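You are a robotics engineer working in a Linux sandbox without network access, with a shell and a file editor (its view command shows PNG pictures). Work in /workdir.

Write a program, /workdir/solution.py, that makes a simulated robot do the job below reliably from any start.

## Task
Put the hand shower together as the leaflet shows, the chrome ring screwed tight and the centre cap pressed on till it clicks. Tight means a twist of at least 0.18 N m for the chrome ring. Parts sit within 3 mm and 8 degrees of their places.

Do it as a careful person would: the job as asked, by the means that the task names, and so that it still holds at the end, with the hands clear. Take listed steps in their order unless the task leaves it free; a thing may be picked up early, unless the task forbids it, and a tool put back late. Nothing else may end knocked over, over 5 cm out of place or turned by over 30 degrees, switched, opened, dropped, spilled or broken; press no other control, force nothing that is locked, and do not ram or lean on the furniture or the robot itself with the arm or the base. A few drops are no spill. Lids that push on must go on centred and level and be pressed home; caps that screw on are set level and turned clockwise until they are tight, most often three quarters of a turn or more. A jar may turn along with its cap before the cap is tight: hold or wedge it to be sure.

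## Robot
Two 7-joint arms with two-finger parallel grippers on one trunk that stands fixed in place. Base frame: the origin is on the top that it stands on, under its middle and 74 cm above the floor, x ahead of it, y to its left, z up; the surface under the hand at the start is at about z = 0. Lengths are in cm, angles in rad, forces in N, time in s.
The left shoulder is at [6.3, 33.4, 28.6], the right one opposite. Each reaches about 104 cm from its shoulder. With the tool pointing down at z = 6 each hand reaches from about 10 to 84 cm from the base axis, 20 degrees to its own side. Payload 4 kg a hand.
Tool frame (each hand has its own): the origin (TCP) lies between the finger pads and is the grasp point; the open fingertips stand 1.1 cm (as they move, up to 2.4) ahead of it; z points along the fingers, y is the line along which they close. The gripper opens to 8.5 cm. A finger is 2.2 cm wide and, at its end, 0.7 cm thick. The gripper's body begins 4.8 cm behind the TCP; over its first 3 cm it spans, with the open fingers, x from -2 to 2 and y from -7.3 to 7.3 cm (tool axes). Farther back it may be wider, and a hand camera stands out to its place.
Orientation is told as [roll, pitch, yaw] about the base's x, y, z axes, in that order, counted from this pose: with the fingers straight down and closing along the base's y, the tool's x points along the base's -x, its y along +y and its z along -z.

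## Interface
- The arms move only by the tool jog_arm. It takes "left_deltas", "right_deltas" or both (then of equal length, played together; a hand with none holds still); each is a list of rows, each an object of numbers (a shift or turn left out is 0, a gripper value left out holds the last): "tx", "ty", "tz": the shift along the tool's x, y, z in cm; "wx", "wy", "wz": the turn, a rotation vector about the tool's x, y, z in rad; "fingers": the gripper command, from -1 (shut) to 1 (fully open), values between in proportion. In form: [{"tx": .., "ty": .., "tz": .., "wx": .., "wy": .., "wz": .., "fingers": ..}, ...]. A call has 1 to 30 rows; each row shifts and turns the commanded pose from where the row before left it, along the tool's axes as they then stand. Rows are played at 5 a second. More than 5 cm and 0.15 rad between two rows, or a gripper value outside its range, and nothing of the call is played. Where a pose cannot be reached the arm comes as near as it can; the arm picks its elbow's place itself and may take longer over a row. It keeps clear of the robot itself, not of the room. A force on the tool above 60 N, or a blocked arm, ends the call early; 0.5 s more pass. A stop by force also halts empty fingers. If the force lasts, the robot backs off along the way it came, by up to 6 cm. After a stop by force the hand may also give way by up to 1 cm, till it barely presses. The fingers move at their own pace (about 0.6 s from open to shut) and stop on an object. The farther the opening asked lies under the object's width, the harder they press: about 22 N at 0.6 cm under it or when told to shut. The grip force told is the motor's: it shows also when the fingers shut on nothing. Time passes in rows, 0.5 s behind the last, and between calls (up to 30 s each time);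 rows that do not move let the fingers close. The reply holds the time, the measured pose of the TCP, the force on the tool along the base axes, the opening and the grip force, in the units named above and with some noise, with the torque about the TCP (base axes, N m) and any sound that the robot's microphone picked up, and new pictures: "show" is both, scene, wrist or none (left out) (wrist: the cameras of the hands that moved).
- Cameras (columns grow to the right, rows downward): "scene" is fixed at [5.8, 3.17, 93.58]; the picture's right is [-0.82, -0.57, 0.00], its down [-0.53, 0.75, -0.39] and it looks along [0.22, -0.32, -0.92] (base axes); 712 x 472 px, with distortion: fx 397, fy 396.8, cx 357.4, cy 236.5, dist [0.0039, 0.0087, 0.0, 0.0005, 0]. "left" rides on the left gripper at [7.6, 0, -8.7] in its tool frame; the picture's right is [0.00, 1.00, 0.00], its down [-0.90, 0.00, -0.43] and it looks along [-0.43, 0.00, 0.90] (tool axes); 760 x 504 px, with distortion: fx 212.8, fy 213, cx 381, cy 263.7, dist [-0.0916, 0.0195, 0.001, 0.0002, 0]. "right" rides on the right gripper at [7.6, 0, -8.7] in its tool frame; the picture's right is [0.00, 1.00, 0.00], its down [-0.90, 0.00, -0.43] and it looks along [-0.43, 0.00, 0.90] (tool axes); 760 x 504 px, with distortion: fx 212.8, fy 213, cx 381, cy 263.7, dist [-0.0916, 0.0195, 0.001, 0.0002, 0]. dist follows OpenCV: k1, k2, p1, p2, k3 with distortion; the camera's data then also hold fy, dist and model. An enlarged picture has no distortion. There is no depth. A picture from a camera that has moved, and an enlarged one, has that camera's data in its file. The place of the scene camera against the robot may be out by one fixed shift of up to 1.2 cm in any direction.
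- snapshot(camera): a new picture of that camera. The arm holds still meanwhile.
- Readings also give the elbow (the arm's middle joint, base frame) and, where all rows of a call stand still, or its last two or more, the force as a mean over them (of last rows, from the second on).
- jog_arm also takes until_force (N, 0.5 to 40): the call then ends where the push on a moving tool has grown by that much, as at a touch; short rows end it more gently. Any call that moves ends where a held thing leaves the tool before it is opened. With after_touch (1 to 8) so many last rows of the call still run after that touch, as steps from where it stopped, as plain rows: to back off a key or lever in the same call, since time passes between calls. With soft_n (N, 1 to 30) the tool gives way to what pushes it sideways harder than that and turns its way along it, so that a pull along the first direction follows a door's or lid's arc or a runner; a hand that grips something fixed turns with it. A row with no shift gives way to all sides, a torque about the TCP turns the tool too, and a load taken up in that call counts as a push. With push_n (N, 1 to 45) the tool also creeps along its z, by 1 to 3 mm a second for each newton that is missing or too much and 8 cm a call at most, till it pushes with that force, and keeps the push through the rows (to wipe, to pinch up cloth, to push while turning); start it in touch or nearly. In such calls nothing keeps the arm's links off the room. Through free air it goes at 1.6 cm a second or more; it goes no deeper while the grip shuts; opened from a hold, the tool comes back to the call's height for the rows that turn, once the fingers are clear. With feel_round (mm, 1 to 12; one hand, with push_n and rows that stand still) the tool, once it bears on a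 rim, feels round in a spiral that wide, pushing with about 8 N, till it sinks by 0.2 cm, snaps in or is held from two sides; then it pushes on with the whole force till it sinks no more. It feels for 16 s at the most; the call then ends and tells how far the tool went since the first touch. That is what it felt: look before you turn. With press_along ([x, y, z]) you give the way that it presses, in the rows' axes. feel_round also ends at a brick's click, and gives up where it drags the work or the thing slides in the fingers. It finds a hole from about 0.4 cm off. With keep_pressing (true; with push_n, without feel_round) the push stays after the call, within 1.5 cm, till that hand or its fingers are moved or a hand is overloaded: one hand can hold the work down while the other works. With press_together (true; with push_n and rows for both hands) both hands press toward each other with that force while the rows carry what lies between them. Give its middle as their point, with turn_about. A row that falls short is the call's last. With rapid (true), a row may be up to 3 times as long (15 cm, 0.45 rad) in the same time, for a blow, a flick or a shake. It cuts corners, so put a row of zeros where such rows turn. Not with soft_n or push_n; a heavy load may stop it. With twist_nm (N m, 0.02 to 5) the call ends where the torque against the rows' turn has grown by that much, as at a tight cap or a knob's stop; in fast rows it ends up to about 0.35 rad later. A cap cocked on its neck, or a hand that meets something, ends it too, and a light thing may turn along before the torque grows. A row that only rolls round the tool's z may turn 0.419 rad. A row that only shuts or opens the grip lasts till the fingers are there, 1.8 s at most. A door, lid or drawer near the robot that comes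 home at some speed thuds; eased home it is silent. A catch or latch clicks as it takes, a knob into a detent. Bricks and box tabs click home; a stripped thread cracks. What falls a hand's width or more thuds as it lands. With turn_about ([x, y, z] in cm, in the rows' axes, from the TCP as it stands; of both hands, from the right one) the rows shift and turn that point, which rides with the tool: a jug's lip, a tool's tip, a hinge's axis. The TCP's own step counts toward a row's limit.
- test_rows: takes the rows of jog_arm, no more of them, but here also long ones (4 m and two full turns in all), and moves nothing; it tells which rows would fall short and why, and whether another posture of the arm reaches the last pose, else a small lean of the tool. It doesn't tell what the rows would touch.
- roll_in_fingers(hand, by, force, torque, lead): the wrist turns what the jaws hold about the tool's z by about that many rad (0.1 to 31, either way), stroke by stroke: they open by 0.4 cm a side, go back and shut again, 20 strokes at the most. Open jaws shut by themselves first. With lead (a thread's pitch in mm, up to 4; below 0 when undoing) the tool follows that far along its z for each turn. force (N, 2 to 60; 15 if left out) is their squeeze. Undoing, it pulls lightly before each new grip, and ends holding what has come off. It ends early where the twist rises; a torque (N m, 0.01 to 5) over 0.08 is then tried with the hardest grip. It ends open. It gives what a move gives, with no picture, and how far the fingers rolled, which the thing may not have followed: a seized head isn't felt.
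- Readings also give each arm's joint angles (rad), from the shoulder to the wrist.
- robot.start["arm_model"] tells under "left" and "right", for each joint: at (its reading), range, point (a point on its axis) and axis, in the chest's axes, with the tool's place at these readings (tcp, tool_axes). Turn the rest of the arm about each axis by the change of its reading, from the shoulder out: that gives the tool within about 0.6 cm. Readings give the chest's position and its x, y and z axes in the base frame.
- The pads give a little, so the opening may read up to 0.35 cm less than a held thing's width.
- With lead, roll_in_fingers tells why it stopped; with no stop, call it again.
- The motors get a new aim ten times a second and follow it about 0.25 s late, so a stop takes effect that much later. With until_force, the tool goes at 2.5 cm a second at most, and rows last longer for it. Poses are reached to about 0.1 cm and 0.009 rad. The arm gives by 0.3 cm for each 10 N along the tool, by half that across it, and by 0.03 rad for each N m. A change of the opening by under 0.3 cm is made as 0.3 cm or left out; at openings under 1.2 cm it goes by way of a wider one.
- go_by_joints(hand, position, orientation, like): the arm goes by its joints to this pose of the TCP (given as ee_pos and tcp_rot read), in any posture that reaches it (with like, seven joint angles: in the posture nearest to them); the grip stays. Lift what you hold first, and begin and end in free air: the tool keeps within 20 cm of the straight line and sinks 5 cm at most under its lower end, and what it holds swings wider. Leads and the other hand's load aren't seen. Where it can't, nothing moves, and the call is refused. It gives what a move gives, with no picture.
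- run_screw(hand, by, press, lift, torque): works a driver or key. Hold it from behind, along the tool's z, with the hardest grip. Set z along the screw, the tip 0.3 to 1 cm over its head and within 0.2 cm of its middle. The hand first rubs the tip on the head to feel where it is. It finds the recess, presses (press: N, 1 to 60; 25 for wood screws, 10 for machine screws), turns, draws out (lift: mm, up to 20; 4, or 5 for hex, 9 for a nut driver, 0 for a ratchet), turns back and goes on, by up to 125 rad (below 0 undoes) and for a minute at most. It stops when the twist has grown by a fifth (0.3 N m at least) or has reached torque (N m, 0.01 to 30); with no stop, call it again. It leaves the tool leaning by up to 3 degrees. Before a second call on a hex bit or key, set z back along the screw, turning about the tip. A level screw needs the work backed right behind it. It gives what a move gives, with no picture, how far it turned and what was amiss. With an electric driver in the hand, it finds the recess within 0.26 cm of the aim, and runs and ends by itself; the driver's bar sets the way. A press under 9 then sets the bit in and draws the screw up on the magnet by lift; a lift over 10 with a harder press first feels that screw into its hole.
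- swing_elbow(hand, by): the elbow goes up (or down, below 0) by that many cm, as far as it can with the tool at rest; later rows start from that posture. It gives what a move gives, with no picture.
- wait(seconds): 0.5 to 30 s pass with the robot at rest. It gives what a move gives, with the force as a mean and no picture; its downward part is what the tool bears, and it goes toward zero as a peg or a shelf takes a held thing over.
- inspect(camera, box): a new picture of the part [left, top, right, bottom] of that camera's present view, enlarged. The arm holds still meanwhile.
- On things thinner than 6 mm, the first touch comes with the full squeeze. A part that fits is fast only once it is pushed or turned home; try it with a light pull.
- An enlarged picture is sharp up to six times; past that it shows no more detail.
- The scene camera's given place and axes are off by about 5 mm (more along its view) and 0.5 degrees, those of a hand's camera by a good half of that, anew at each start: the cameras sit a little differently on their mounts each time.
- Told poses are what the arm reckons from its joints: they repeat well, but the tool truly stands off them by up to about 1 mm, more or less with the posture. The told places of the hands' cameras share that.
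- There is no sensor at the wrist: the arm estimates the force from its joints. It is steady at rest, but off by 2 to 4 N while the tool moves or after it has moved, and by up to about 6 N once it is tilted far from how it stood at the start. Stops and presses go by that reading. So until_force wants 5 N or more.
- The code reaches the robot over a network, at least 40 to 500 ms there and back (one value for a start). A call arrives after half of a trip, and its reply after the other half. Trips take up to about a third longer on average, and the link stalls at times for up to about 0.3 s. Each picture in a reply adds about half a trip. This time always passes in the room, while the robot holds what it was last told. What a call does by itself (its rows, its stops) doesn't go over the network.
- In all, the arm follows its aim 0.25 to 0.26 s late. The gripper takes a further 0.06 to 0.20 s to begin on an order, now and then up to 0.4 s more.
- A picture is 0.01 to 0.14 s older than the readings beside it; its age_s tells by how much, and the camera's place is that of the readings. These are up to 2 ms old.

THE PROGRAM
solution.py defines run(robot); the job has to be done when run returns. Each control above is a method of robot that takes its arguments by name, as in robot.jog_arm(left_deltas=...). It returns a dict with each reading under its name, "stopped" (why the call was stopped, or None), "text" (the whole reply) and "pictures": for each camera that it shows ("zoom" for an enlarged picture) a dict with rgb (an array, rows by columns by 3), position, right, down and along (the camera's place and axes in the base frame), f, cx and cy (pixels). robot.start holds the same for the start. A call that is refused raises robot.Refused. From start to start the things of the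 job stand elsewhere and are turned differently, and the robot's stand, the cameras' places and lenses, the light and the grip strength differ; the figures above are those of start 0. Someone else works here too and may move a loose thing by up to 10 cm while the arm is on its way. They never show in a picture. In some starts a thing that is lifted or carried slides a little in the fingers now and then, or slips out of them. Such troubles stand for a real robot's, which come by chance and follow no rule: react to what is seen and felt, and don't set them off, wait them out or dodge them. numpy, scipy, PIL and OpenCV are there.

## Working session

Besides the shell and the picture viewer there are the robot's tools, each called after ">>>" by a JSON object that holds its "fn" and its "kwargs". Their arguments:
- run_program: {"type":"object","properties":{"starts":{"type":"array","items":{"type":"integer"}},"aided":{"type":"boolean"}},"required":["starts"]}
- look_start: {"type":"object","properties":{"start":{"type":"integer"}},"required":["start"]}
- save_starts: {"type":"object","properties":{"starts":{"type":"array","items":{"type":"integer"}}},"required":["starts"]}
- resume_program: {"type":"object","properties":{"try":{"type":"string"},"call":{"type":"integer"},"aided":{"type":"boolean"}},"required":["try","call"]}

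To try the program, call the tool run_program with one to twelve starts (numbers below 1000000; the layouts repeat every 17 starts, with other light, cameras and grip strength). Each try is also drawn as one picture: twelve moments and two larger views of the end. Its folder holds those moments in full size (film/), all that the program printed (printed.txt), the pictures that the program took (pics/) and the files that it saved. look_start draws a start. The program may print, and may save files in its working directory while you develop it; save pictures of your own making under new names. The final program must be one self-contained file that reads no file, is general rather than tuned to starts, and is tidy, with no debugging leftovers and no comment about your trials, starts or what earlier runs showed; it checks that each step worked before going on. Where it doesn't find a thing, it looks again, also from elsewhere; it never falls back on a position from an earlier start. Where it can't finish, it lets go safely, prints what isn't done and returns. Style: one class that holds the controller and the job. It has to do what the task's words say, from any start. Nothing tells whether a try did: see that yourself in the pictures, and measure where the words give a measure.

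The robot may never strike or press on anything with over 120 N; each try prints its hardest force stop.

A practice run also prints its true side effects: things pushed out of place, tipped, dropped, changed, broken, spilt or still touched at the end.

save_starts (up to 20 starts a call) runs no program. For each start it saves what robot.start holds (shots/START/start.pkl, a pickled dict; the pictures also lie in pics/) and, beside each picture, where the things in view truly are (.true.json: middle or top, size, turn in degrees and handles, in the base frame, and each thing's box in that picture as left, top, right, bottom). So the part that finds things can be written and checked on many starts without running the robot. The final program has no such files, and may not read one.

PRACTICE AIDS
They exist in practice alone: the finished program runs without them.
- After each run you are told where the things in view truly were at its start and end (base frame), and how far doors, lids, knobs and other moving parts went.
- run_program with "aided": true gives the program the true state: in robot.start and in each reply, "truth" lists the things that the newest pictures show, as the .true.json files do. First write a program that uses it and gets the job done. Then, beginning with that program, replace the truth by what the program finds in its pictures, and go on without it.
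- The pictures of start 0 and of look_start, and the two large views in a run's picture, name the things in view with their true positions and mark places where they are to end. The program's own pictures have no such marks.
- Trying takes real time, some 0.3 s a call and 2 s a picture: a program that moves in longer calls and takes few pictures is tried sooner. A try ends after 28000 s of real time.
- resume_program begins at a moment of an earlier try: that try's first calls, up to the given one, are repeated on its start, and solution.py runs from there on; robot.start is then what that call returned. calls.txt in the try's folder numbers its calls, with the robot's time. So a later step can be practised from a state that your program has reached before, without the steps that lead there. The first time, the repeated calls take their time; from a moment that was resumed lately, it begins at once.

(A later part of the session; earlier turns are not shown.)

```bash
cd /workdir && ls && wc -l main.py dbg.py && sed -n 1,420p main.py
```

```text
__pycache__
an1.py
an2.py
cal5.npy
dbg.py
dev0.py
dev1.py
dev2.py
dev3.py
ed.py
lay.py
main.py
main_old1.py
mont.py
pics
runs
shots
solution.py
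start0
t_cand.py
t_meas.py
t_plan.py
t_rect.py
t_room.py
t_wall.py
t_wide.py
v
 1006 main.py
   78 dbg.py
 1084 total
"""Puts a hand shower together with two arms.

Lengths are in cm and angles in rad, in the base frame.
A hand's pose is [x, y, z, heading, lean]: heading points from the TCP to the hand's camera as
seen from above, and lean tips the fingers from straight down toward that heading.
A part's place is [x, y, z, turn]: the middle of its top face, and the direction of its marks.
The handle's place is that of its neck, with the turn pointing to the side hole, away from the shaft.
A grip is [x, y, z, heading, lean]: the part's place in the tool's frame, the heading counted from
the part's turn, and the lean at which the part hangs level.
"""
from types import SimpleNamespace

import cv2
import numpy as np
from scipy.optimize import least_squares
from scipy.spatial.transform import Rotation

HANDLE, SEAL, STRAINER, DISC, WHEEL = 'handle', 'seal ring', 'inlet strainer', 'diverter disc', 'pulse wheel'
CHAMBER, PLATE, RING, CAP = 'spray chamber', 'nozzle plate', 'chrome ring', 'centre cap'
HOLE = 'side hole'
STEPS = (SEAL, STRAINER, DISC, WHEEL, CHAMBER, PLATE, RING, CAP)


def describe(radius, height, colour, rims, marks=(), width=None, bite=0.1, entry=6.7, seat=0.0, bulge=0.0):
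    """A part. Its top shows `colour`, and round edges at `rims` (radius, depth under the top), which
    spread by `bulge` when seen at a slant. `marks` are circles of spots (distance, count, size).
    The fingers take it `width` apart and reach down to `bite` over its bottom. Going on, its
    bottom meets the head at the height `entry`, and it is let go of at `seat`."""
    period = 2 * np.pi / np.gcd.reduce([count for _, count, _ in marks] or [24])
    return SimpleNamespace(radius=radius, height=height, colour=colour, rims=rims, bulge=bulge, marks=marks,
                           period=period, width=width or 2 * radius, bite=bite, entry=entry, seat=seat)


POST_TOP, HOLE_OFFSET, RACK_TOP, SEAL_TOP, THREAD_SINK = 6.7, 1.35, 1.1, 2.4, 0.45
NOZZLES = ((1.15, 10, 0.1), (1.75, 16, 0.1))
RING_RIMS = [(2.15, 0), (2.06, 0.09), (2.86, 0)]
PARTS = {
    HANDLE: describe(2.5, 3.0, 'white', [(2.5, 0)], width=2.4, bite=0.4),
    SEAL: describe(2.88, 0.2, None, [(2.89, 0), (2.54, 0)], width=0.52, bite=0.0, entry=3.0, seat=3.1, bulge=0.12),
    STRAINER: describe(0.5, 1.65, 'red', [(0.363, 0), (0.5, 0.1)], bite=0.85, entry=3.0, seat=2.32),
    DISC: describe(2.385, 1.0, 'blue', [(2.385, 0), (0.33, 0)], ((HOLE_OFFSET, 1, 0.7),), seat=3.0),
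    WHEEL: describe(1.5, 0.9, None, [(0.62, 0), (0.385, 0)], ((1.2, 8, 0.08),), width=2.85, seat=4.0),
    CHAMBER: describe(2.385, 1.3, 'green', [(2.385, 0), (0.4, 0)], NOZZLES, seat=4.0),
    PLATE: describe(2.39, 0.45, 'white', [(2.39, 0), (0.4, 0)], NOZZLES, width=4.7, bite=0.03, seat=5.3),
    RING: describe(2.88, 3.7, None, RING_RIMS, bite=1.5, entry=5.8, seat=2.85),
    CAP: describe(0.79, 1.2, 'dark', [(0.68, 0), (0.79, 0.11), (0.79, 1.2)], bite=0.4, seat=6.0),
    HOLE: describe(0.55, 0.0, None, [(0.55, 0)]),
}
LEAFLET_HALF_WIDTH, LEAFLET_HEIGHT, LEAFLET_DEPTH, LEAFLET_SLOPE = 21.0, 26.5, 19.3, np.radians(60)
SURVEY_SPOTS = ((46, 0), (20, 0), (75, 0), (28, -44), (28, 40), (58, -34), (58, 34))

OTHER = {'left': 'right', 'right': 'left'}
SIDE = {'left': 1, 'right': -1}
UPPER_ARM, FOREARM, WRIST_TO_TCP, OPEN = 42.1, 31.4, 30.9, 8.5
CLEAR_VIEW = (150, 0, 602, 300)  # the part of a hand camera's picture that the fingers leave free
HOVER, FINGER_PLAY, TIGHT_NM = 7.0, 1.6, 0.45


def unit(angle):
    return np.stack([np.cos(angle), np.sin(angle), np.zeros(np.shape(angle))], -1)


def wrap(angle, period=2 * np.pi):
    return (angle + period / 2) % period - period / 2


def bearing(vector):
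    return np.arctan2(vector[..., 1], vector[..., 0])


def length(vector):
    return np.linalg.norm(vector, axis=-1)


def grid(*axes):
    return np.stack(np.meshgrid(*axes, indexing='ij'), -1).reshape(-1, len(axes)).astype(float)


def raised(poses, by):
    return poses + np.array([0, 0, by, 0, 0])


def tool_axes(poses):
    """The tool's x, y and z as columns."""
    ahead, up = unit(poses[..., 3]), np.array([0, 0, 1.0])
    cos, sin = np.cos(poses[..., 4:5]), np.sin(poses[..., 4:5])
    return np.stack([ahead * cos + up * sin, np.cross(ahead, up), ahead * sin - up * cos], -1)


def holding(places, grips):
    """The poses of a hand that has a part at these places in these grips."""
    poses = grips + places[..., 3:] * np.array([0, 0, 0, 1, 0])
    poses[..., :3] = places[..., :3] - (tool_axes(poses) @ grips[..., :3, None])[..., 0]
    return poses


def fingertip(opening):
    """How far the fingertips stand ahead of the TCP."""
    return np.sqrt(5.715 ** 2 - (opening / 2 - 0.49) ** 2) - 3.23


def risk(clearance):
    return 10 * np.exp(-1.5 * np.maximum(clearance, -2)) + 200 * np.maximum(-2 - clearance, 0)


class ShowerAssembly:
    def __init__(self, robot):
        self.robot = robot
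        self.state = dict(robot.start)
        self.random = np.random.default_rng(0)
        self.shoulder, self.aim, self.commanded, self.mount = {}, {}, {}, {}
        self.camera_error = {}
        self.held = dict.fromkeys(SIDE)
        self.place = {}
        self.top = HANDLE, PARTS[HANDLE].height
        self.done = []
        self.leaflet = self.wall = None
        self.rack = []
        for hand, side in SIDE.items():
            joints = robot.start['arm_model'][hand]['point']
            self.shoulder[hand] = np.array([*joints[0][:2], joints[1][2]]) + robot.start['chest position']
            position, axes = self.commanded[hand] = self.measured(hand)
            heading = bearing(position - self.shoulder[hand]) - side * self.state[hand + '_joint angles'][6]
            self.aim[hand] = np.array([*position, heading + wrap(bearing(axes[:, 0]) - heading), 0])
            camera = self.view(robot.start['pictures'][hand])
            self.mount[hand] = (camera.position - position) @ axes, axes.T @ camera.axes

    # ------------------------------------------------------------------ moving

    def measured(self, hand):
        axes = Rotation.from_euler('xyz', self.state[hand + '_tcp_rot']).as_matrix() * [-1, 1, -1]
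        return np.array(self.state[hand + '_ee_pos'], float), axes

    def jog(self, hand, rows, **options):
        reply = self.robot.jog_arm(**{hand + '_deltas': rows}, **options)
        self.state.update(reply)
        return reply

    def set_fingers(self, hand, opening):
        self.jog(hand, [{'fingers': float(np.clip(2 * opening / OPEN - 1, -1, 1))}])
        return self.state[hand + '_width']

    def resync(self, hand, turned=False):
        """Takes up the measured pose after a call that left the planned one."""
        position, axes = self.measured(hand)
        self.commanded[hand] = position, axes if turned else self.commanded[hand][1]
        heading = self.aim[hand][3] + turned * wrap(bearing(axes[:, 0]) - self.aim[hand][3])
        self.aim[hand] = np.array([*position, heading, self.aim[hand][4]])

    @staticmethod
    def between(corners, step=4.0, turn=0.13):
        """Poses along straight lines through the corners, with a pause at each corner."""
        poses = []
        for a, b in zip(corners, corners[1:]):
            count = int(np.ceil(max(length((b - a)[:3]) / step, length((b - a)[3:]) / turn)))
            if count:
                poses += [*np.linspace(a, b, count + 1)[1:], b]
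        return np.array(poses or corners[-1:])

    def follow(self, hand, poses, **options):
        """Plays the poses as rows. Returns why the robot stopped early, if it did."""
        for first in range(0, len(poses), 30):
            rows = []
            for pose in poses[first:first + 30]:
                position, axes = self.commanded[hand]
                self.aim[hand], self.commanded[hand] = pose, (pose[:3], tool_axes(pose))
                row = [*(pose[:3] - position) @ axes, *Rotation.from_matrix(axes.T @ tool_axes(pose)).as_rotvec()]
                rows.append(dict(zip(('tx', 'ty', 'tz', 'wx', 'wy', 'wz'), map(float, row))))
            stopped = self.jog(hand, rows, **options)['stopped']
            if stopped:
                self.resync(hand, turned='until_force' not in options)
                return stopped
        return None

    def move(self, hand, *corners):
        """Goes through free air and checks that the hand has arrived."""
        stopped = self.follow(hand, self.between([self.aim[hand], *corners]))
        position, axes = self.measured(hand)
        miss = length(position - corners[-1][:3])
        twist = Rotation.from_matrix(axes.T @ tool_axes(corners[-1])).magnitude()
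        if stopped or miss > 1.0 or twist > 0.1:
            raise RuntimeError(f'the {hand} hand did not get where it was sent ({stopped or f"{miss:.1f} cm short"})')
        if miss > 0.2 or twist > 0.014:
            self.resync(hand, turned=twist > 0.014)

    def settle(self, hand, pose, within=0.045):
        """Goes to the pose and takes out what the arm's slack leaves over."""
        for _ in range(5):
            self.move(hand, pose)
            miss = pose[:3] - self.measured(hand)[0]
            if length(miss[:2]) < within and abs(miss[2]) < 1.5 * within:
                return
            self.commanded[hand] = pose[:3] - 0.8 * miss, self.commanded[hand][1]

    def lower(self, hand, to, step=0.15):
        """Goes straight down to that height or to a touch. Returns the height reached."""
        goal = raised(self.aim[hand], to - self.aim[hand][2])
        self.follow(hand, self.between([self.aim[hand], goal], step), until_force=6)
        return self.measured(hand)[0][2]

    def lift(self, hand, by):
        self.move(hand, raised(self.aim[hand], by))

    # ---------------------------------------------------------------- planning

    def unwound(self, hand, poses):
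        """The same poses with headings inside the wrist's range."""
        poses = np.array(poses, float)
        middle = bearing(poses[..., :3] - self.shoulder[hand])
        poses[..., 3] = middle + wrap(poses[..., 3] - middle)
        return poses

    def body(self, hand, poses, opening=None):
        """Balls (centres, radii) that cover the hand, its load and the arm with its elbow up,
        and how far the joints are from their ends, as a length."""
        opening = self.state[hand + '_width'] if opening is None else opening
        half, tip = opening / 2, fingertip(opening)
        finger = [(0.55, half + 0.35, tip - 0.5, 0.55), (-0.55, half + 0.35, tip - 0.5, 0.55),
                  (0, half + 0.6, tip - 2, 1.2), (0, half + 1.3, tip - 4, 1.6), (0, half / 2 + 3.1, -5, 2.1),
                  (0, 4.6, -7.5, 2.2)]
        balls = [(x, side * y, z, r) for x, y, z, r in finger for side in (1, -1)]
        balls += self.held[hand].balls if self.held[hand] else []
        balls += [(0, 0, -8.5, 3.9), (8, 0, -10, 3), (0, 0, -13, 4.6), (5, 0, -19, 4.5), (0, 0, -19, 4.8),
                  (0, 0, -25, 5), (0, 0, -WRIST_TO_TCP, 5.5)]
        balls, axes = np.array(balls), tool_axes(poses)
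        centres = poses[:, None, :3] + balls[:, :3] @ axes.transpose(0, 2, 1)

        shoulder, wrist, along = self.shoulder[hand], centres[:, -1], axes[..., 2]
        span = length(wrist - shoulder)
        out = (wrist - shoulder) / span[:, None]
        across = unit(bearing(out) + np.pi / 2)
        bend = np.arccos(np.clip((UPPER_ARM ** 2 + span ** 2 - FOREARM ** 2) / (2 * UPPER_ARM * span), -1, 1))[:, None]
        elbow = shoulder + UPPER_ARM * (out * np.cos(bend) + np.cross(out, across) * np.sin(bend))
        forearm = (wrist - elbow) / length(wrist - elbow)[:, None]
        hinge = np.cross(forearm, along)
        roll = poses[:, 3] - bearing(out)
        roll += wrap(np.arctan2((axes[..., 0] * hinge).sum(1), -(axes[..., 1] * hinge).sum(1)) - roll)
        slack = np.min([2 * (72.9 - span), span - 24.8, 12 * (2.9 - abs(roll)), 15 * ((hinge * across).sum(1) - 0.2),
                        15 * (2.0 - np.arccos(np.clip((forearm * along).sum(1), -1, 1)))], 0)

        links = [wrist + (elbow - wrist) * part for part in (0.25, 0.5, 0.75, 1)]
        links += [elbow + (shoulder - elbow) * part for part in (0.2, 0.4, 0.6)]
        radii = np.append(balls[:, 3], (5, 5, 5.5, 7, 6, 5.5, 5.5))
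        return np.concatenate([centres, np.stack(links, 1)], 1), radii, slack

    def outline(self, name, place=None):
        """Upright cylinders (x, y, radius, top) that cover a part."""
        x, y, z, turn = self.place[name] if place is None else place
        if name != HANDLE:
            return [(x, y, PARTS[name].radius + 0.2, z + 0.2)]
        shaft = [(x - far * np.cos(turn), y - far * np.sin(turn), 1.8, 3.3) for far in np.arange(4, 19, 2)]
        return [(x, y, 3.1, self.top[1] + 0.3), (x, y, 0.8, POST_TOP + 0.6), *shaft]

    def obstacles(self, skip=()):
        fixed = [(0, 0, 4.8, 10), (-4, 0, 3, 30), (-9, 0, 4, 100)]
        fixed += [(*shoulder[:2], 5, shoulder[2] + 4) for shoulder in self.shoulder.values()]
        fixed += [] if {SEAL, PLATE} & set(skip) else [(x, y, 4.2, RACK_TOP - 0.3) for x, y in self.rack]
        return np.array(fixed + [c for name in self.place if name not in skip for c in self.outline(name)])

    def room_distance(self, points):
        """How far points are from the leaflet and from the wall."""
        foot, away = self.leaflet
        behind = (points - foot) @ unit(away)
        beside = abs((points - foot) @ unit(away + np.pi / 2)) - LEAFLET_HALF_WIDTH
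        over = np.max([points[..., 2] * np.cos(LEAFLET_SLOPE) - behind * np.sin(LEAFLET_SLOPE),
                       points[..., 2] - LEAFLET_HEIGHT, behind - LEAFLET_DEPTH], 0)
        leaflet = np.where((beside > 0) & (over > 0), np.hypot(beside, over), np.maximum(beside, over))
        return np.minimum(leaflet, self.wall[0] - points @ unit(self.wall[1]))

    def clearance(self, hand, poses, opening=None, skip=(), other=None):
        """The least room that the arm has at each pose. `other` is a body of the other arm."""
        centres, radii, slack = self.body(hand, poses, opening)
        cylinders = self.obstacles(skip)
        beside = length(centres[..., None, :2] - cylinders[:, :2]) - cylinders[:, 2]
        over = centres[..., None, 2] - cylinders[:, 3]
        things = np.hypot(np.maximum(beside, 0), np.maximum(over, 0)) + np.minimum(np.maximum(beside, over), 0)
        gaps = np.minimum(things.min(2), self.room_distance(centres) - 1.0)
        gaps = np.where(radii > 2.95, np.minimum(gaps, centres[..., 2] + 0.5), gaps)
        least = np.minimum(slack, (gaps - radii).min(1))
        return least if other is None else np.minimum(least, self.apart((centres, radii), other).min(1))

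    @staticmethod
    def apart(one, other):
        """The room between two arms, for each pose of the one and each pose of the other."""
        gaps = [(length(one[0][:, :, None] - centres) - one[1][:, None] - other[1]).min((1, 2)) for centres in other[0]]
        return np.array(gaps).T - 1.0

    def route(self, hand, goal, other=None):
        """The corners of the safest of a few ways to the goal."""
        start, shoulder = self.aim[hand], self.shoulder[hand]
        middle = unit((bearing(start[:3] - shoulder) + bearing(goal[:3] - shoulder)) / 2)
        ways = [[goal]]
        for height in {start[2], goal[2], 13, 20, 33}:
            up, over = raised(start, height - start[2]), raised(goal, height - goal[2])
            if height >= min(start[2], goal[2]):
                vias = [np.array([*(shoulder + far * middle)[:2], *(up + over)[2:] / 2]) for far in (33, 45, 58)]
                ways += [[up, over, goal]] + [[up, via, over, goal] for via in vias]
        costs = []
        for way in ways:
            poses = self.between([start, *way], 2.5, 0.2)
            room = self.clearance(hand, poses, other=other)
            costs.append((risk(room - 1).sum() + 0.3 * len(poses), min(room.min() - min(room[0], room[-1], 0), 0)))
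        best = min(range(len(ways)), key=lambda index: costs[index][0])
        return ways[best], costs[best][1] > -1.0

    def travel(self, hand, goal, then=()):
        """Takes the hand to the goal. An idle other arm steps out of that way and off the poses `then`."""
        other = OTHER[hand]
        if not self.held[other]:
            poses = self.between([self.aim[hand], *self.route(hand, goal)[0], *then], 7, 0.6)
            needed = self.body(hand, poses)
            if self.apart(needed, self.body(other, self.aim[other][None])).min() < 2:
                self.park(other, needed)
        self.cross(hand, goal)

    def cross(self, hand, goal):
        way, free = self.route(hand, goal, self.body(OTHER[hand], self.aim[OTHER[hand]][None]))
        if not free:
            raise RuntimeError(f'no free way for the {hand} hand')
        self.move(hand, *way)

    def park(self, hand, keep_off):
        choices = grid(np.arange(-0.6, 1.7, 0.25), (30, 40), (22, 34), (-1.5, 0, 1.5))
        azimuth = SIDE[hand] * choices[:, 0]
        spots = self.shoulder[hand] + choices[:, 1:2] * unit(azimuth)
        poses = np.column_stack([spots[:, :2], choices[:, 2], azimuth + choices[:, 3], 0 * azimuth])
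        cost = risk((self.clearance(hand, poses, other=keep_off) - 2) / 2) + 2 * abs(choices[:, 0] - 0.2)
        cost += 0.05 * (choices[:, 1] - choices[:, 2]) + 0.2 * abs(poses[:, 3] - self.aim[hand][3])
        self.cross(hand, poses[cost.argmin()])

    # ------------------------------------------------------------------ seeing

    @staticmethod
    def view(picture):
        return SimpleNamespace(rgb=picture['rgb'], position=np.array(picture['position'], float),
                               axes=np.column_stack([picture['right'], picture['down'], picture['along']]),
                               focal=np.array([picture['f'], picture.get('fy', picture['f'])]),
                               middle=np.array([picture['cx'], picture['cy']]), dist=picture.get('dist', [0] * 5))

    @staticmethod
    def corrected(view, error):
        return SimpleNamespace(**{**vars(view), 'position': view.position + view.axes @ error[:3],
                                  'axes': view.axes @ Rotation.from_rotvec(error[3:6]).as_matrix()})

    @staticmethod
    def project(view, points):
        """Pixels of points; far outside the picture for those the camera faces away from."""
        rays = (points - view.position) @ view.axes
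        flat = rays[..., :2] / np.maximum(rays[..., 2:], 1e-3)
        square = (flat ** 2).sum(-1, keepdims=True)
        bent = flat * (1 + view.dist[0] * square + view.dist[1] * square ** 2)
        return np.where(square < 9, view.middle + view.focal * bent, -1e4)

    @staticmethod
    def unproject(view, pixels, height):
        """The points at that height behind pixels of an enlarged picture."""
        rays = np.append((pixels - view.middle) / view.focal, np.ones_like(pixels[..., :1]), -1) @ view.axes.T
        return view.position + rays * ((height - view.position[2]) / rays[..., 2])[..., None]

    def sample(self, view, image, points, border=cv2.BORDER_REPLICATE):
        pixels = self.project(view, points).astype(np.float32)
        return cv2.remap(image, pixels[..., 0], pixels[..., 1], cv2.INTER_LINEAR, borderMode=border)

    def from_above(self, view, image, middle, half, cell, border=cv2.BORDER_REPLICATE):
        """The level plane through `middle` as a map with rows along x, and the points of that map."""
        steps = np.arange(-round(half / cell), round(half / cell) + 1) * cell
        points = (grid(steps, steps, [0]) + middle[:3]).reshape(len(steps), len(steps), 3)
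        blur = 0.4 * cell * view.focal[0] / length(middle[:3] - view.position)
        return self.sample(view, cv2.GaussianBlur(image, None, max(blur, 0.7)), points, border), points

    @staticmethod
    def tones(view):
        return np.log(view.rgb.astype(np.float32) + 12)

    @staticmethod
    def colours(view):
        """Masks of the colours that tell the parts, the leaflet and the table apart."""
        rgb = cv2.GaussianBlur(view.rgb.astype(np.float32), None, 1.0) + 4
        light, red, yellow = np.log(rgb.mean(-1)), np.log(rgb[..., 0] / rgb[..., 1]), np.log(rgb[..., 1] / rgb[..., 2])
        return {'wood': (red > 0.1) & (yellow > 0.05) & (red + yellow > 0.28) & (light > 3.2),
                'white': (abs(red) + abs(yellow) < 0.24) & (light > 4.75),
                'dark': (red + yellow < 0.28) & (light < 4.9) | (light < 3.2),
                'blue': (red < -0.08) & (yellow < -0.08),
                'green': (red < -0.1) & (yellow > 0.08),
                'red': (red - yellow > 0.35) & (light > 3.2)}

    def shoot(self, hand, box):
        """An enlarged picture, with the tool's position and axes at that moment."""
        view = self.view(self.robot.inspect(camera=hand, box=[int(side) for side in box])['pictures']['zoom'])
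        axes = view.axes @ self.mount[hand][1].T
        view.tool = view.position - axes @ self.mount[hand][0], axes
        return self.corrected(view, self.camera_error.get(hand, np.zeros(6)))

    def close_up(self, hand, point, radius):
        """An enlarged picture of all that lies within the radius of a point."""
        position, axes = self.measured(hand)
        camera = self.view(self.robot.start['pictures'][hand])
        camera.position, camera.axes = position + axes @ self.mount[hand][0], axes @ self.mount[hand][1]
        pixels = self.project(camera, point[:3] + radius * unit(np.arange(12) * np.pi / 6))
        size = np.array(camera.rgb.shape[1::-1])
        half = np.minimum(np.maximum(np.ptp(pixels, axis=0) / 2 + 4, size / 12), size / 2)
        middle = np.clip((pixels.max(0) + pixels.min(0)) / 2, half, size - half)
        return self.shoot(hand, [*middle - half, *middle + half])

    @staticmethod
    def rim_points(view, part, middle):
        """Points on a part's round edges from the middle of its top, and the way across each edge."""
        points, normals, sight = [], [], view.position - middle[:3]
        for radius, depth in part.rims:
            across = unit(np.linspace(0, 2 * np.pi, int(40 + 25 * radius), endpoint=False))
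            if depth > 0.5:
                across = across[across @ unit(bearing(sight)) > 0.3]
            spread = part.bulge * abs(across @ sight - radius) / sight[2] * (1 if radius >= part.radius else -1)
            points.append((radius + spread[:, None]) * across - [0, 0, depth])
            normals.append(across)
        return np.concatenate(points), np.concatenate(normals)

    def likeness(self, view, image, part, middle, search, cell):
        """For the points around `middle`: how much the edges there run like the part's rims (up to 1)."""
        offsets, normals = self.rim_points(view, part, middle)
```

```bash
cd /workdir && cat dbg.py ed.py mont.py lay.py t_wide.py t_cand.py solution.py
```

```text
import sys,pickle,traceback,numpy as np,cv2
sys.path.insert(0,'/workdir')
import main
from main import *
np.set_printoptions(precision=2,suppress=True,linewidth=200)
OUT=None
def print(*a):
    global OUT
    OUT=OUT or open('dbg.txt','w'); OUT.write(' '.join(map(str,a))+'\n'); OUT.flush()
main.print=lambda *a:(print('PRINT',*a),__import__('builtins').print(*a))
class Spy:
    def __init__(s,robot): s._r=robot; s.T={}; s.n=0; s.start=robot.start; s.Refused=robot.Refused; s.t=0; s.note(robot.start); s.pics=0
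    def note(s,r):
        for t in r.get('truth',None) or []: s.T[t['name']]=dict(t,at=s.n)
        s.t=r.get('time',s.t)
    def __getattr__(s,k):
        f=getattr(s._r,k)
        def g(**kw):
            r=f(**kw); s.n+=1; s.note(r); s.pics+=len(r.get('pictures') or {})
            if r.get('heard'): print(f'   [{s.n}] HEARD',r['heard'])
            if r.get('stopped') and 'as much as was asked' not in r['stopped']: print(f'   [{s.n}] STOPPED',r['stopped'][:170])
            return r
        return g
class Dbg(ShowerAssembly):
    def __init__(s,robot):
        super().__init__(Spy(robot)); s.log=[]
    def tr(s,name):
        t=s.robot.T.get('shower handle' if name in(HANDLE,HOLE) else name)
        if t is None: return None
        c=np.array(t['centre'],float); a=np.radians(t['yaw'])
        if name in(HANDLE,HOLE): return np.array([*(c-(8.05+1.35*(name==HOLE))*unit(a))[:2],3,a+np.pi]),t
        return np.array([*c[:2],t['foot_top_z'][1]-.2*(name==SEAL),a+np.pi*(name==DISC)]),t
    def cmp(s,name,p):
        q=s.tr(name)
        if q is None or p is None: return ''
        d=p-q[0]; d[3]=np.degrees(wrap(d[3],2*np.pi if name==HANDLE else PARTS[name].period)) if PARTS[name].marks or name==HANDLE else 0
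        return f'err {d} tilt {q[1]["tilt"]}'+(' (old)' if q[1]['at']<s.robot.n else '')
    def say(s,*a): print(f'[{s.robot.n} t{s.robot.t:.0f}]',*a)
    def shoot(s,hand,box):
        v=super().shoot(hand,box); v.n=s.robot.n; v.hand=hand
        s.log.append(dict(vars(v),rgb=cv2.imencode('.jpg',v.rgb,[1,97])[1],T=dict(s.robot.T),calls=[],by=sys._getframe(2).f_code.co_name+'/'+sys._getframe(1).f_code.co_name)); return v
    def match(s,*a):
        r=super().match(*a); s.scores.append(round(float(r[1]),2)); return r
    scores=[]
    def measure(s,view,name,guess,search,heights=None):
        by=sys._getframe(1).f_code.co_name
        if by!='measure': s.scores=[]
        p=super().measure(view,name,guess,search,heights)
        if by!='measure':
            s.log[-1]['calls'].append((by,name,guess.copy(),search,heights,p))
            if by!='calibrate' or p is None: s.say('  ',by,name,s.scores,p,'moved %.2f'%length((p-guess)[:2]) if p is not None else guess,s.cmp(name,p))
        return p
    def calibrate(s,hand):
        f=super().calibrate(hand); s.say('calibrated',hand,f.x[:3],f.x[3:6]*1000,'n',(len(f.fun)-6)//2,'max res %.3f'%(abs(f.fun[:-6]).max()*.03)); return f
    def find(s,names,near=()):
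        s.say('find',list(names)); super().find(names,near)
        for n in names: s.say('  found',n,s.place[n],s.cmp(n,s.place[n]))
    def overlook(s,spot,*a):
        h=super().overlook(spot,*a); s.say(' overlook',spot,h,s.aim[h]); return h
    def park(s,hand,k):
        super().park(hand,k); s.say(' parked',hand,s.aim[hand])
    def take(s,hand,name,grip):
        s.say('take',hand,name,grip); super().take(hand,name,grip); s.say(' took',s.held[hand].grip,s.held[hand].width,s.aim[hand],s.state[hand+'_ft_force'])
    def set_down(s,hand,goal):
        s.say('set_down',hand,goal); super().set_down(hand,goal)
    def measure_load(s,hand):
        g=s.held[hand].grip.copy(); super().measure_load(hand); s.say(' load change',s.held[hand].grip-g)
    def lower(s,hand,to,*a):
        z=super().lower(hand,to,*a); s.say('   lower to %.2f got %.2f'%(to,z),s.state[hand+'_ft_force']); return z
    def fit(s,name):
        s.say('=== fit',name); super().fit(name)
def go(robot,fn=None):
    global OUT
    OUT=None; d=Dbg(robot)
    try: (fn or Dbg.run)(d)
    except Exception as e: d.say(traceback.format_exc()); main.print('CRASH',repr(e))
    d.say('end; pictures',d.robot.pics)
    pickle.dump(d.log,open('log.pkl','wb'))
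class Ed:
    def __init__(s,f='/workdir/main.py'): s.f=f; s.t=open(f).read()
    def rep(s,a,b):
        assert s.t.count(a)==1,(s.t.count(a),a)
        s.t=s.t.replace(a,b)
    def span(s,a,b,new):
        assert s.t.count(a)==1,(s.t.count(a),a)
        i=s.t.index(a); j=s.t.index(b,i) if b else len(s.t)
        s.t=s.t[:i]+new+s.t[j:]
    def save(s): open(s.f,'w').write(s.t); compile(s.t,s.f,'exec')
import cv2,numpy as np,sys,glob,os
def mont(files,out,cols=2,w=712,gamma=1.0):
    ims=[]
    for x in files:
        im=cv2.imread(x) if isinstance(x,str) else x
        h=int(w*2/3)
        s=min(w/im.shape[1],h/im.shape[0])
        im=cv2.resize(im,None,fx=s,fy=s,interpolation=cv2.INTER_AREA if s<1 else cv2.INTER_CUBIC)
        c=np.zeros((h,w,3),np.uint8); c[:min(h,im.shape[0]),:min(w,im.shape[1])]=im[:h,:w]
        if gamma!=1: c=(255*(c/255.)**gamma).astype(np.uint8)
        if isinstance(x,str): cv2.putText(c,os.path.basename(x)[:-4],(4,16),0,0.55,(0,255,255),1)
        ims.append(c)
    while len(ims)%cols: ims.append(ims[0]*0)
    cv2.imwrite(out,np.vstack([np.hstack(ims[i:i+cols]) for i in range(0,len(ims),cols)]))
if __name__=='__main__':
    cols=int(sys.argv[1]); w=int(sys.argv[2]); g=float(sys.argv[3])
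    mont(sys.argv[4:],'/workdir/v/a.png',cols,w,g)
import json,glob,numpy as np,cv2,pickle
def truth(n):
    T={}
    for f in glob.glob(f'/workdir/shots/{n}/pics/*.true.json'):
        j=json.load(open(f))
        for t in (j if isinstance(j,list) else j.get('things',j)): T[t['name']]=t
    return T
if __name__=='__main__':
    print(open('shots/0/pics/000_scene.true.json').read()[:700])
    ims=[]
    col={'seal ring':(0,0,0),'inlet strainer':(0,0,255),'diverter disc':(255,0,0),'pulse wheel':(0,140,255),'spray chamber':(0,160,0),'nozzle plate':(180,180,180),'chrome ring':(90,90,90),'centre cap':(120,0,120)}
    for n in range(17):
        T=truth(n); im=np.full((330,390,3),255,np.uint8)
        P=lambda x,y:(int(195-y*2.7),int(290-x*2.7))
        for y in(-33.4,33.4): cv2.circle(im,P(6.3,y),22,(200,200,200),-1); cv2.circle(im,P(6.3,y),int(73*2.7),(225,225,225),1)
        cv2.circle(im,P(0,0),12,(100,100,100),-1)
        for k,t in T.items():
            c=np.array(t['centre']); a=np.radians(t['yaw']); u=np.array([np.cos(a),np.sin(a),0]); v=np.array([-u[1],u[0],0])
            if k=='leaflet':
                cv2.polylines(im,[np.array([P(*(c+21*i*u+9.65*j*v)[:2]) for i,j in((1,1),(1,-1),(-1,-1),(-1,1))])],True,(0,100,100),1); cv2.line(im,P(*(c+21*u-9.65*v)[:2]),P(*(c-21*u-9.65*v)[:2]),(0,100,100),3)
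            elif k=='shower handle':
                cv2.circle(im,P(*(c-8.05*u)[:2]),8,(200,100,200),-1); cv2.line(im,P(*(c-8*u)[:2]),P(*(c+11*u)[:2]),(200,100,200),6)
            else: cv2.circle(im,P(*c[:2]),max(3,int(t['size'][0]*1.35)),col[k],-1)
        cv2.putText(im,f'{n} ({len(T)})',(5,20),0,.6,(0,0,0),1); cv2.rectangle(im,(0,0),(389,329),(0,0,0),1); ims.append(im)
    ims+=[ims[0]*0+255]*3
    cv2.imwrite('v/a.png',np.vstack([np.hstack(ims[i*5:i*5+5]) for i in range(4)]))
    s=pickle.load(open('shots/0/start.pkl','rb')); print(s.keys()); print(json.dumps(s['arm_model'],default=lambda a:np.asarray(a).tolist()))
import pickle,sys,numpy as np,cv2
from types import SimpleNamespace as NS
from main import *
from mont import mont
def load(run):
    L=[NS(**e) for e in pickle.load(open(f'/workdir/runs/{run}/log.pkl','rb'))]
    for e in L: e.rgb=cv2.imdecode(e.rgb,1)
    return L
if __name__=='__main__':
    L=[e for e in load(sys.argv[1]) if e.by.endswith('/scan')][:int(sys.argv[2])]; ims=[]
    for e in L:
        m=ShowerAssembly.colours(cv2.GaussianBlur(e.rgb,None,.8)); im=np.zeros_like(e.rgb)
        for k,c in dict(wood=(40,70,100),white=(255,255,255),dark=(120,0,120),blue=(255,0,0),green=(0,255,0),orange=(0,160,255),red=(0,0,255)).items(): im[m[k]]=c
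        ims+=[e.rgb[...,::-1],im]
    mont(ims,'v/a.png',2,900)
import glob,os,sys
from t_wide import *
A=ShowerAssembly(NS(start=pickle.load(open('shots/5/start.pkl','rb'))))
def tr(T,name):
    t=T.get('shower handle' if name==HANDLE else name)
    if t is None: return None
    c=np.array(t['centre'],float); a=np.radians(t['yaw'])
    if name==HANDLE: return np.array([*(c-8.05*unit(a))[:2],3,a+np.pi])
    return np.array([*c[:2],PARTS[name].height+1.1*(name in(SEAL,PLATE)),a+np.pi*(name==DISC)])
ORDER=[DISC, CHAMBER, PLATE, HANDLE, RING, SEAL, WHEEL, STRAINER, CAP]
if __name__=='__main__':
  stat={n:[] for n in ORDER}; false={n:0 for n in ORDER}; nw=0
  for run in sorted(glob.glob('runs/025_*')):
    L=load(os.path.basename(run)); T=L[-1].T
    for v in L:
        if v.by!='wide': continue
        A.leaflet,A.wall=v.room; A.place={}; nw+=1
        for n in ORDER:
            p=tr(T,n); px=A.project(v,p[:3]); inview=30<px[0]<730 and 30<px[1]<475 and not A.hidden_by_leaflet(v,p[:3])
            c=A.candidates(v,n,p[2]); r=[i for i,q in enumerate(c) if length((q-p[:3])[:2])<1.2]
            if inview:
                stat[n].append(r[0] if r else 9)
                if not r: print(run,v.n,n,px.round(),'%.0f cm'%length(p[:3]-v.position))
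            else: false[n]+=len(c)
            A.place[n]=p
  for n in ORDER: print(n,np.bincount(stat[n],minlength=10)[[0,1,2,9]],'false',false[n],'of',nw)
import sys; sys.path.insert(0,'/workdir')
from dbg import *
def collect(s):
    s.find=lambda *a:None
    s.place={SEAL:np.zeros(4),PLATE:np.zeros(4)}
    s.survey(); s.place={}
    s.room=(s.leaflet,s.wall)
    spots = [spot for spot in SURVEY_SPOTS if np.append(spot, 0) @ unit(s.wall[1]) < s.wall[0] - 12]
    seen={}
    for spot in spots:
        hand=s.overlook(spot); v=s.shoot(hand,CLEAR_VIEW); s.log[-1].update(by='wide',room=s.room)
        for name in (HANDLE,*STEPS):
            q=s.tr(name)
            if q is None or seen.get(name,0)>=1: continue
            px=s.project(v,q[0][:3])
            if 30<px[0]<730 and 30<px[1]<475:
                seen[name]=seen.get(name,0)+1
                s.close_up(hand,q[0][:3]+[.4,-.3,0],PARTS[name].radius+2); s.log[-1].update(by='close',name=name)
                if name==HANDLE: s.close_up(hand,q[0],17); s.log[-1].update(by='shaft',name=name)
    print('not in view',[n for n in (HANDLE,*STEPS) if n not in seen])
def run(robot): go(robot,collect)
```

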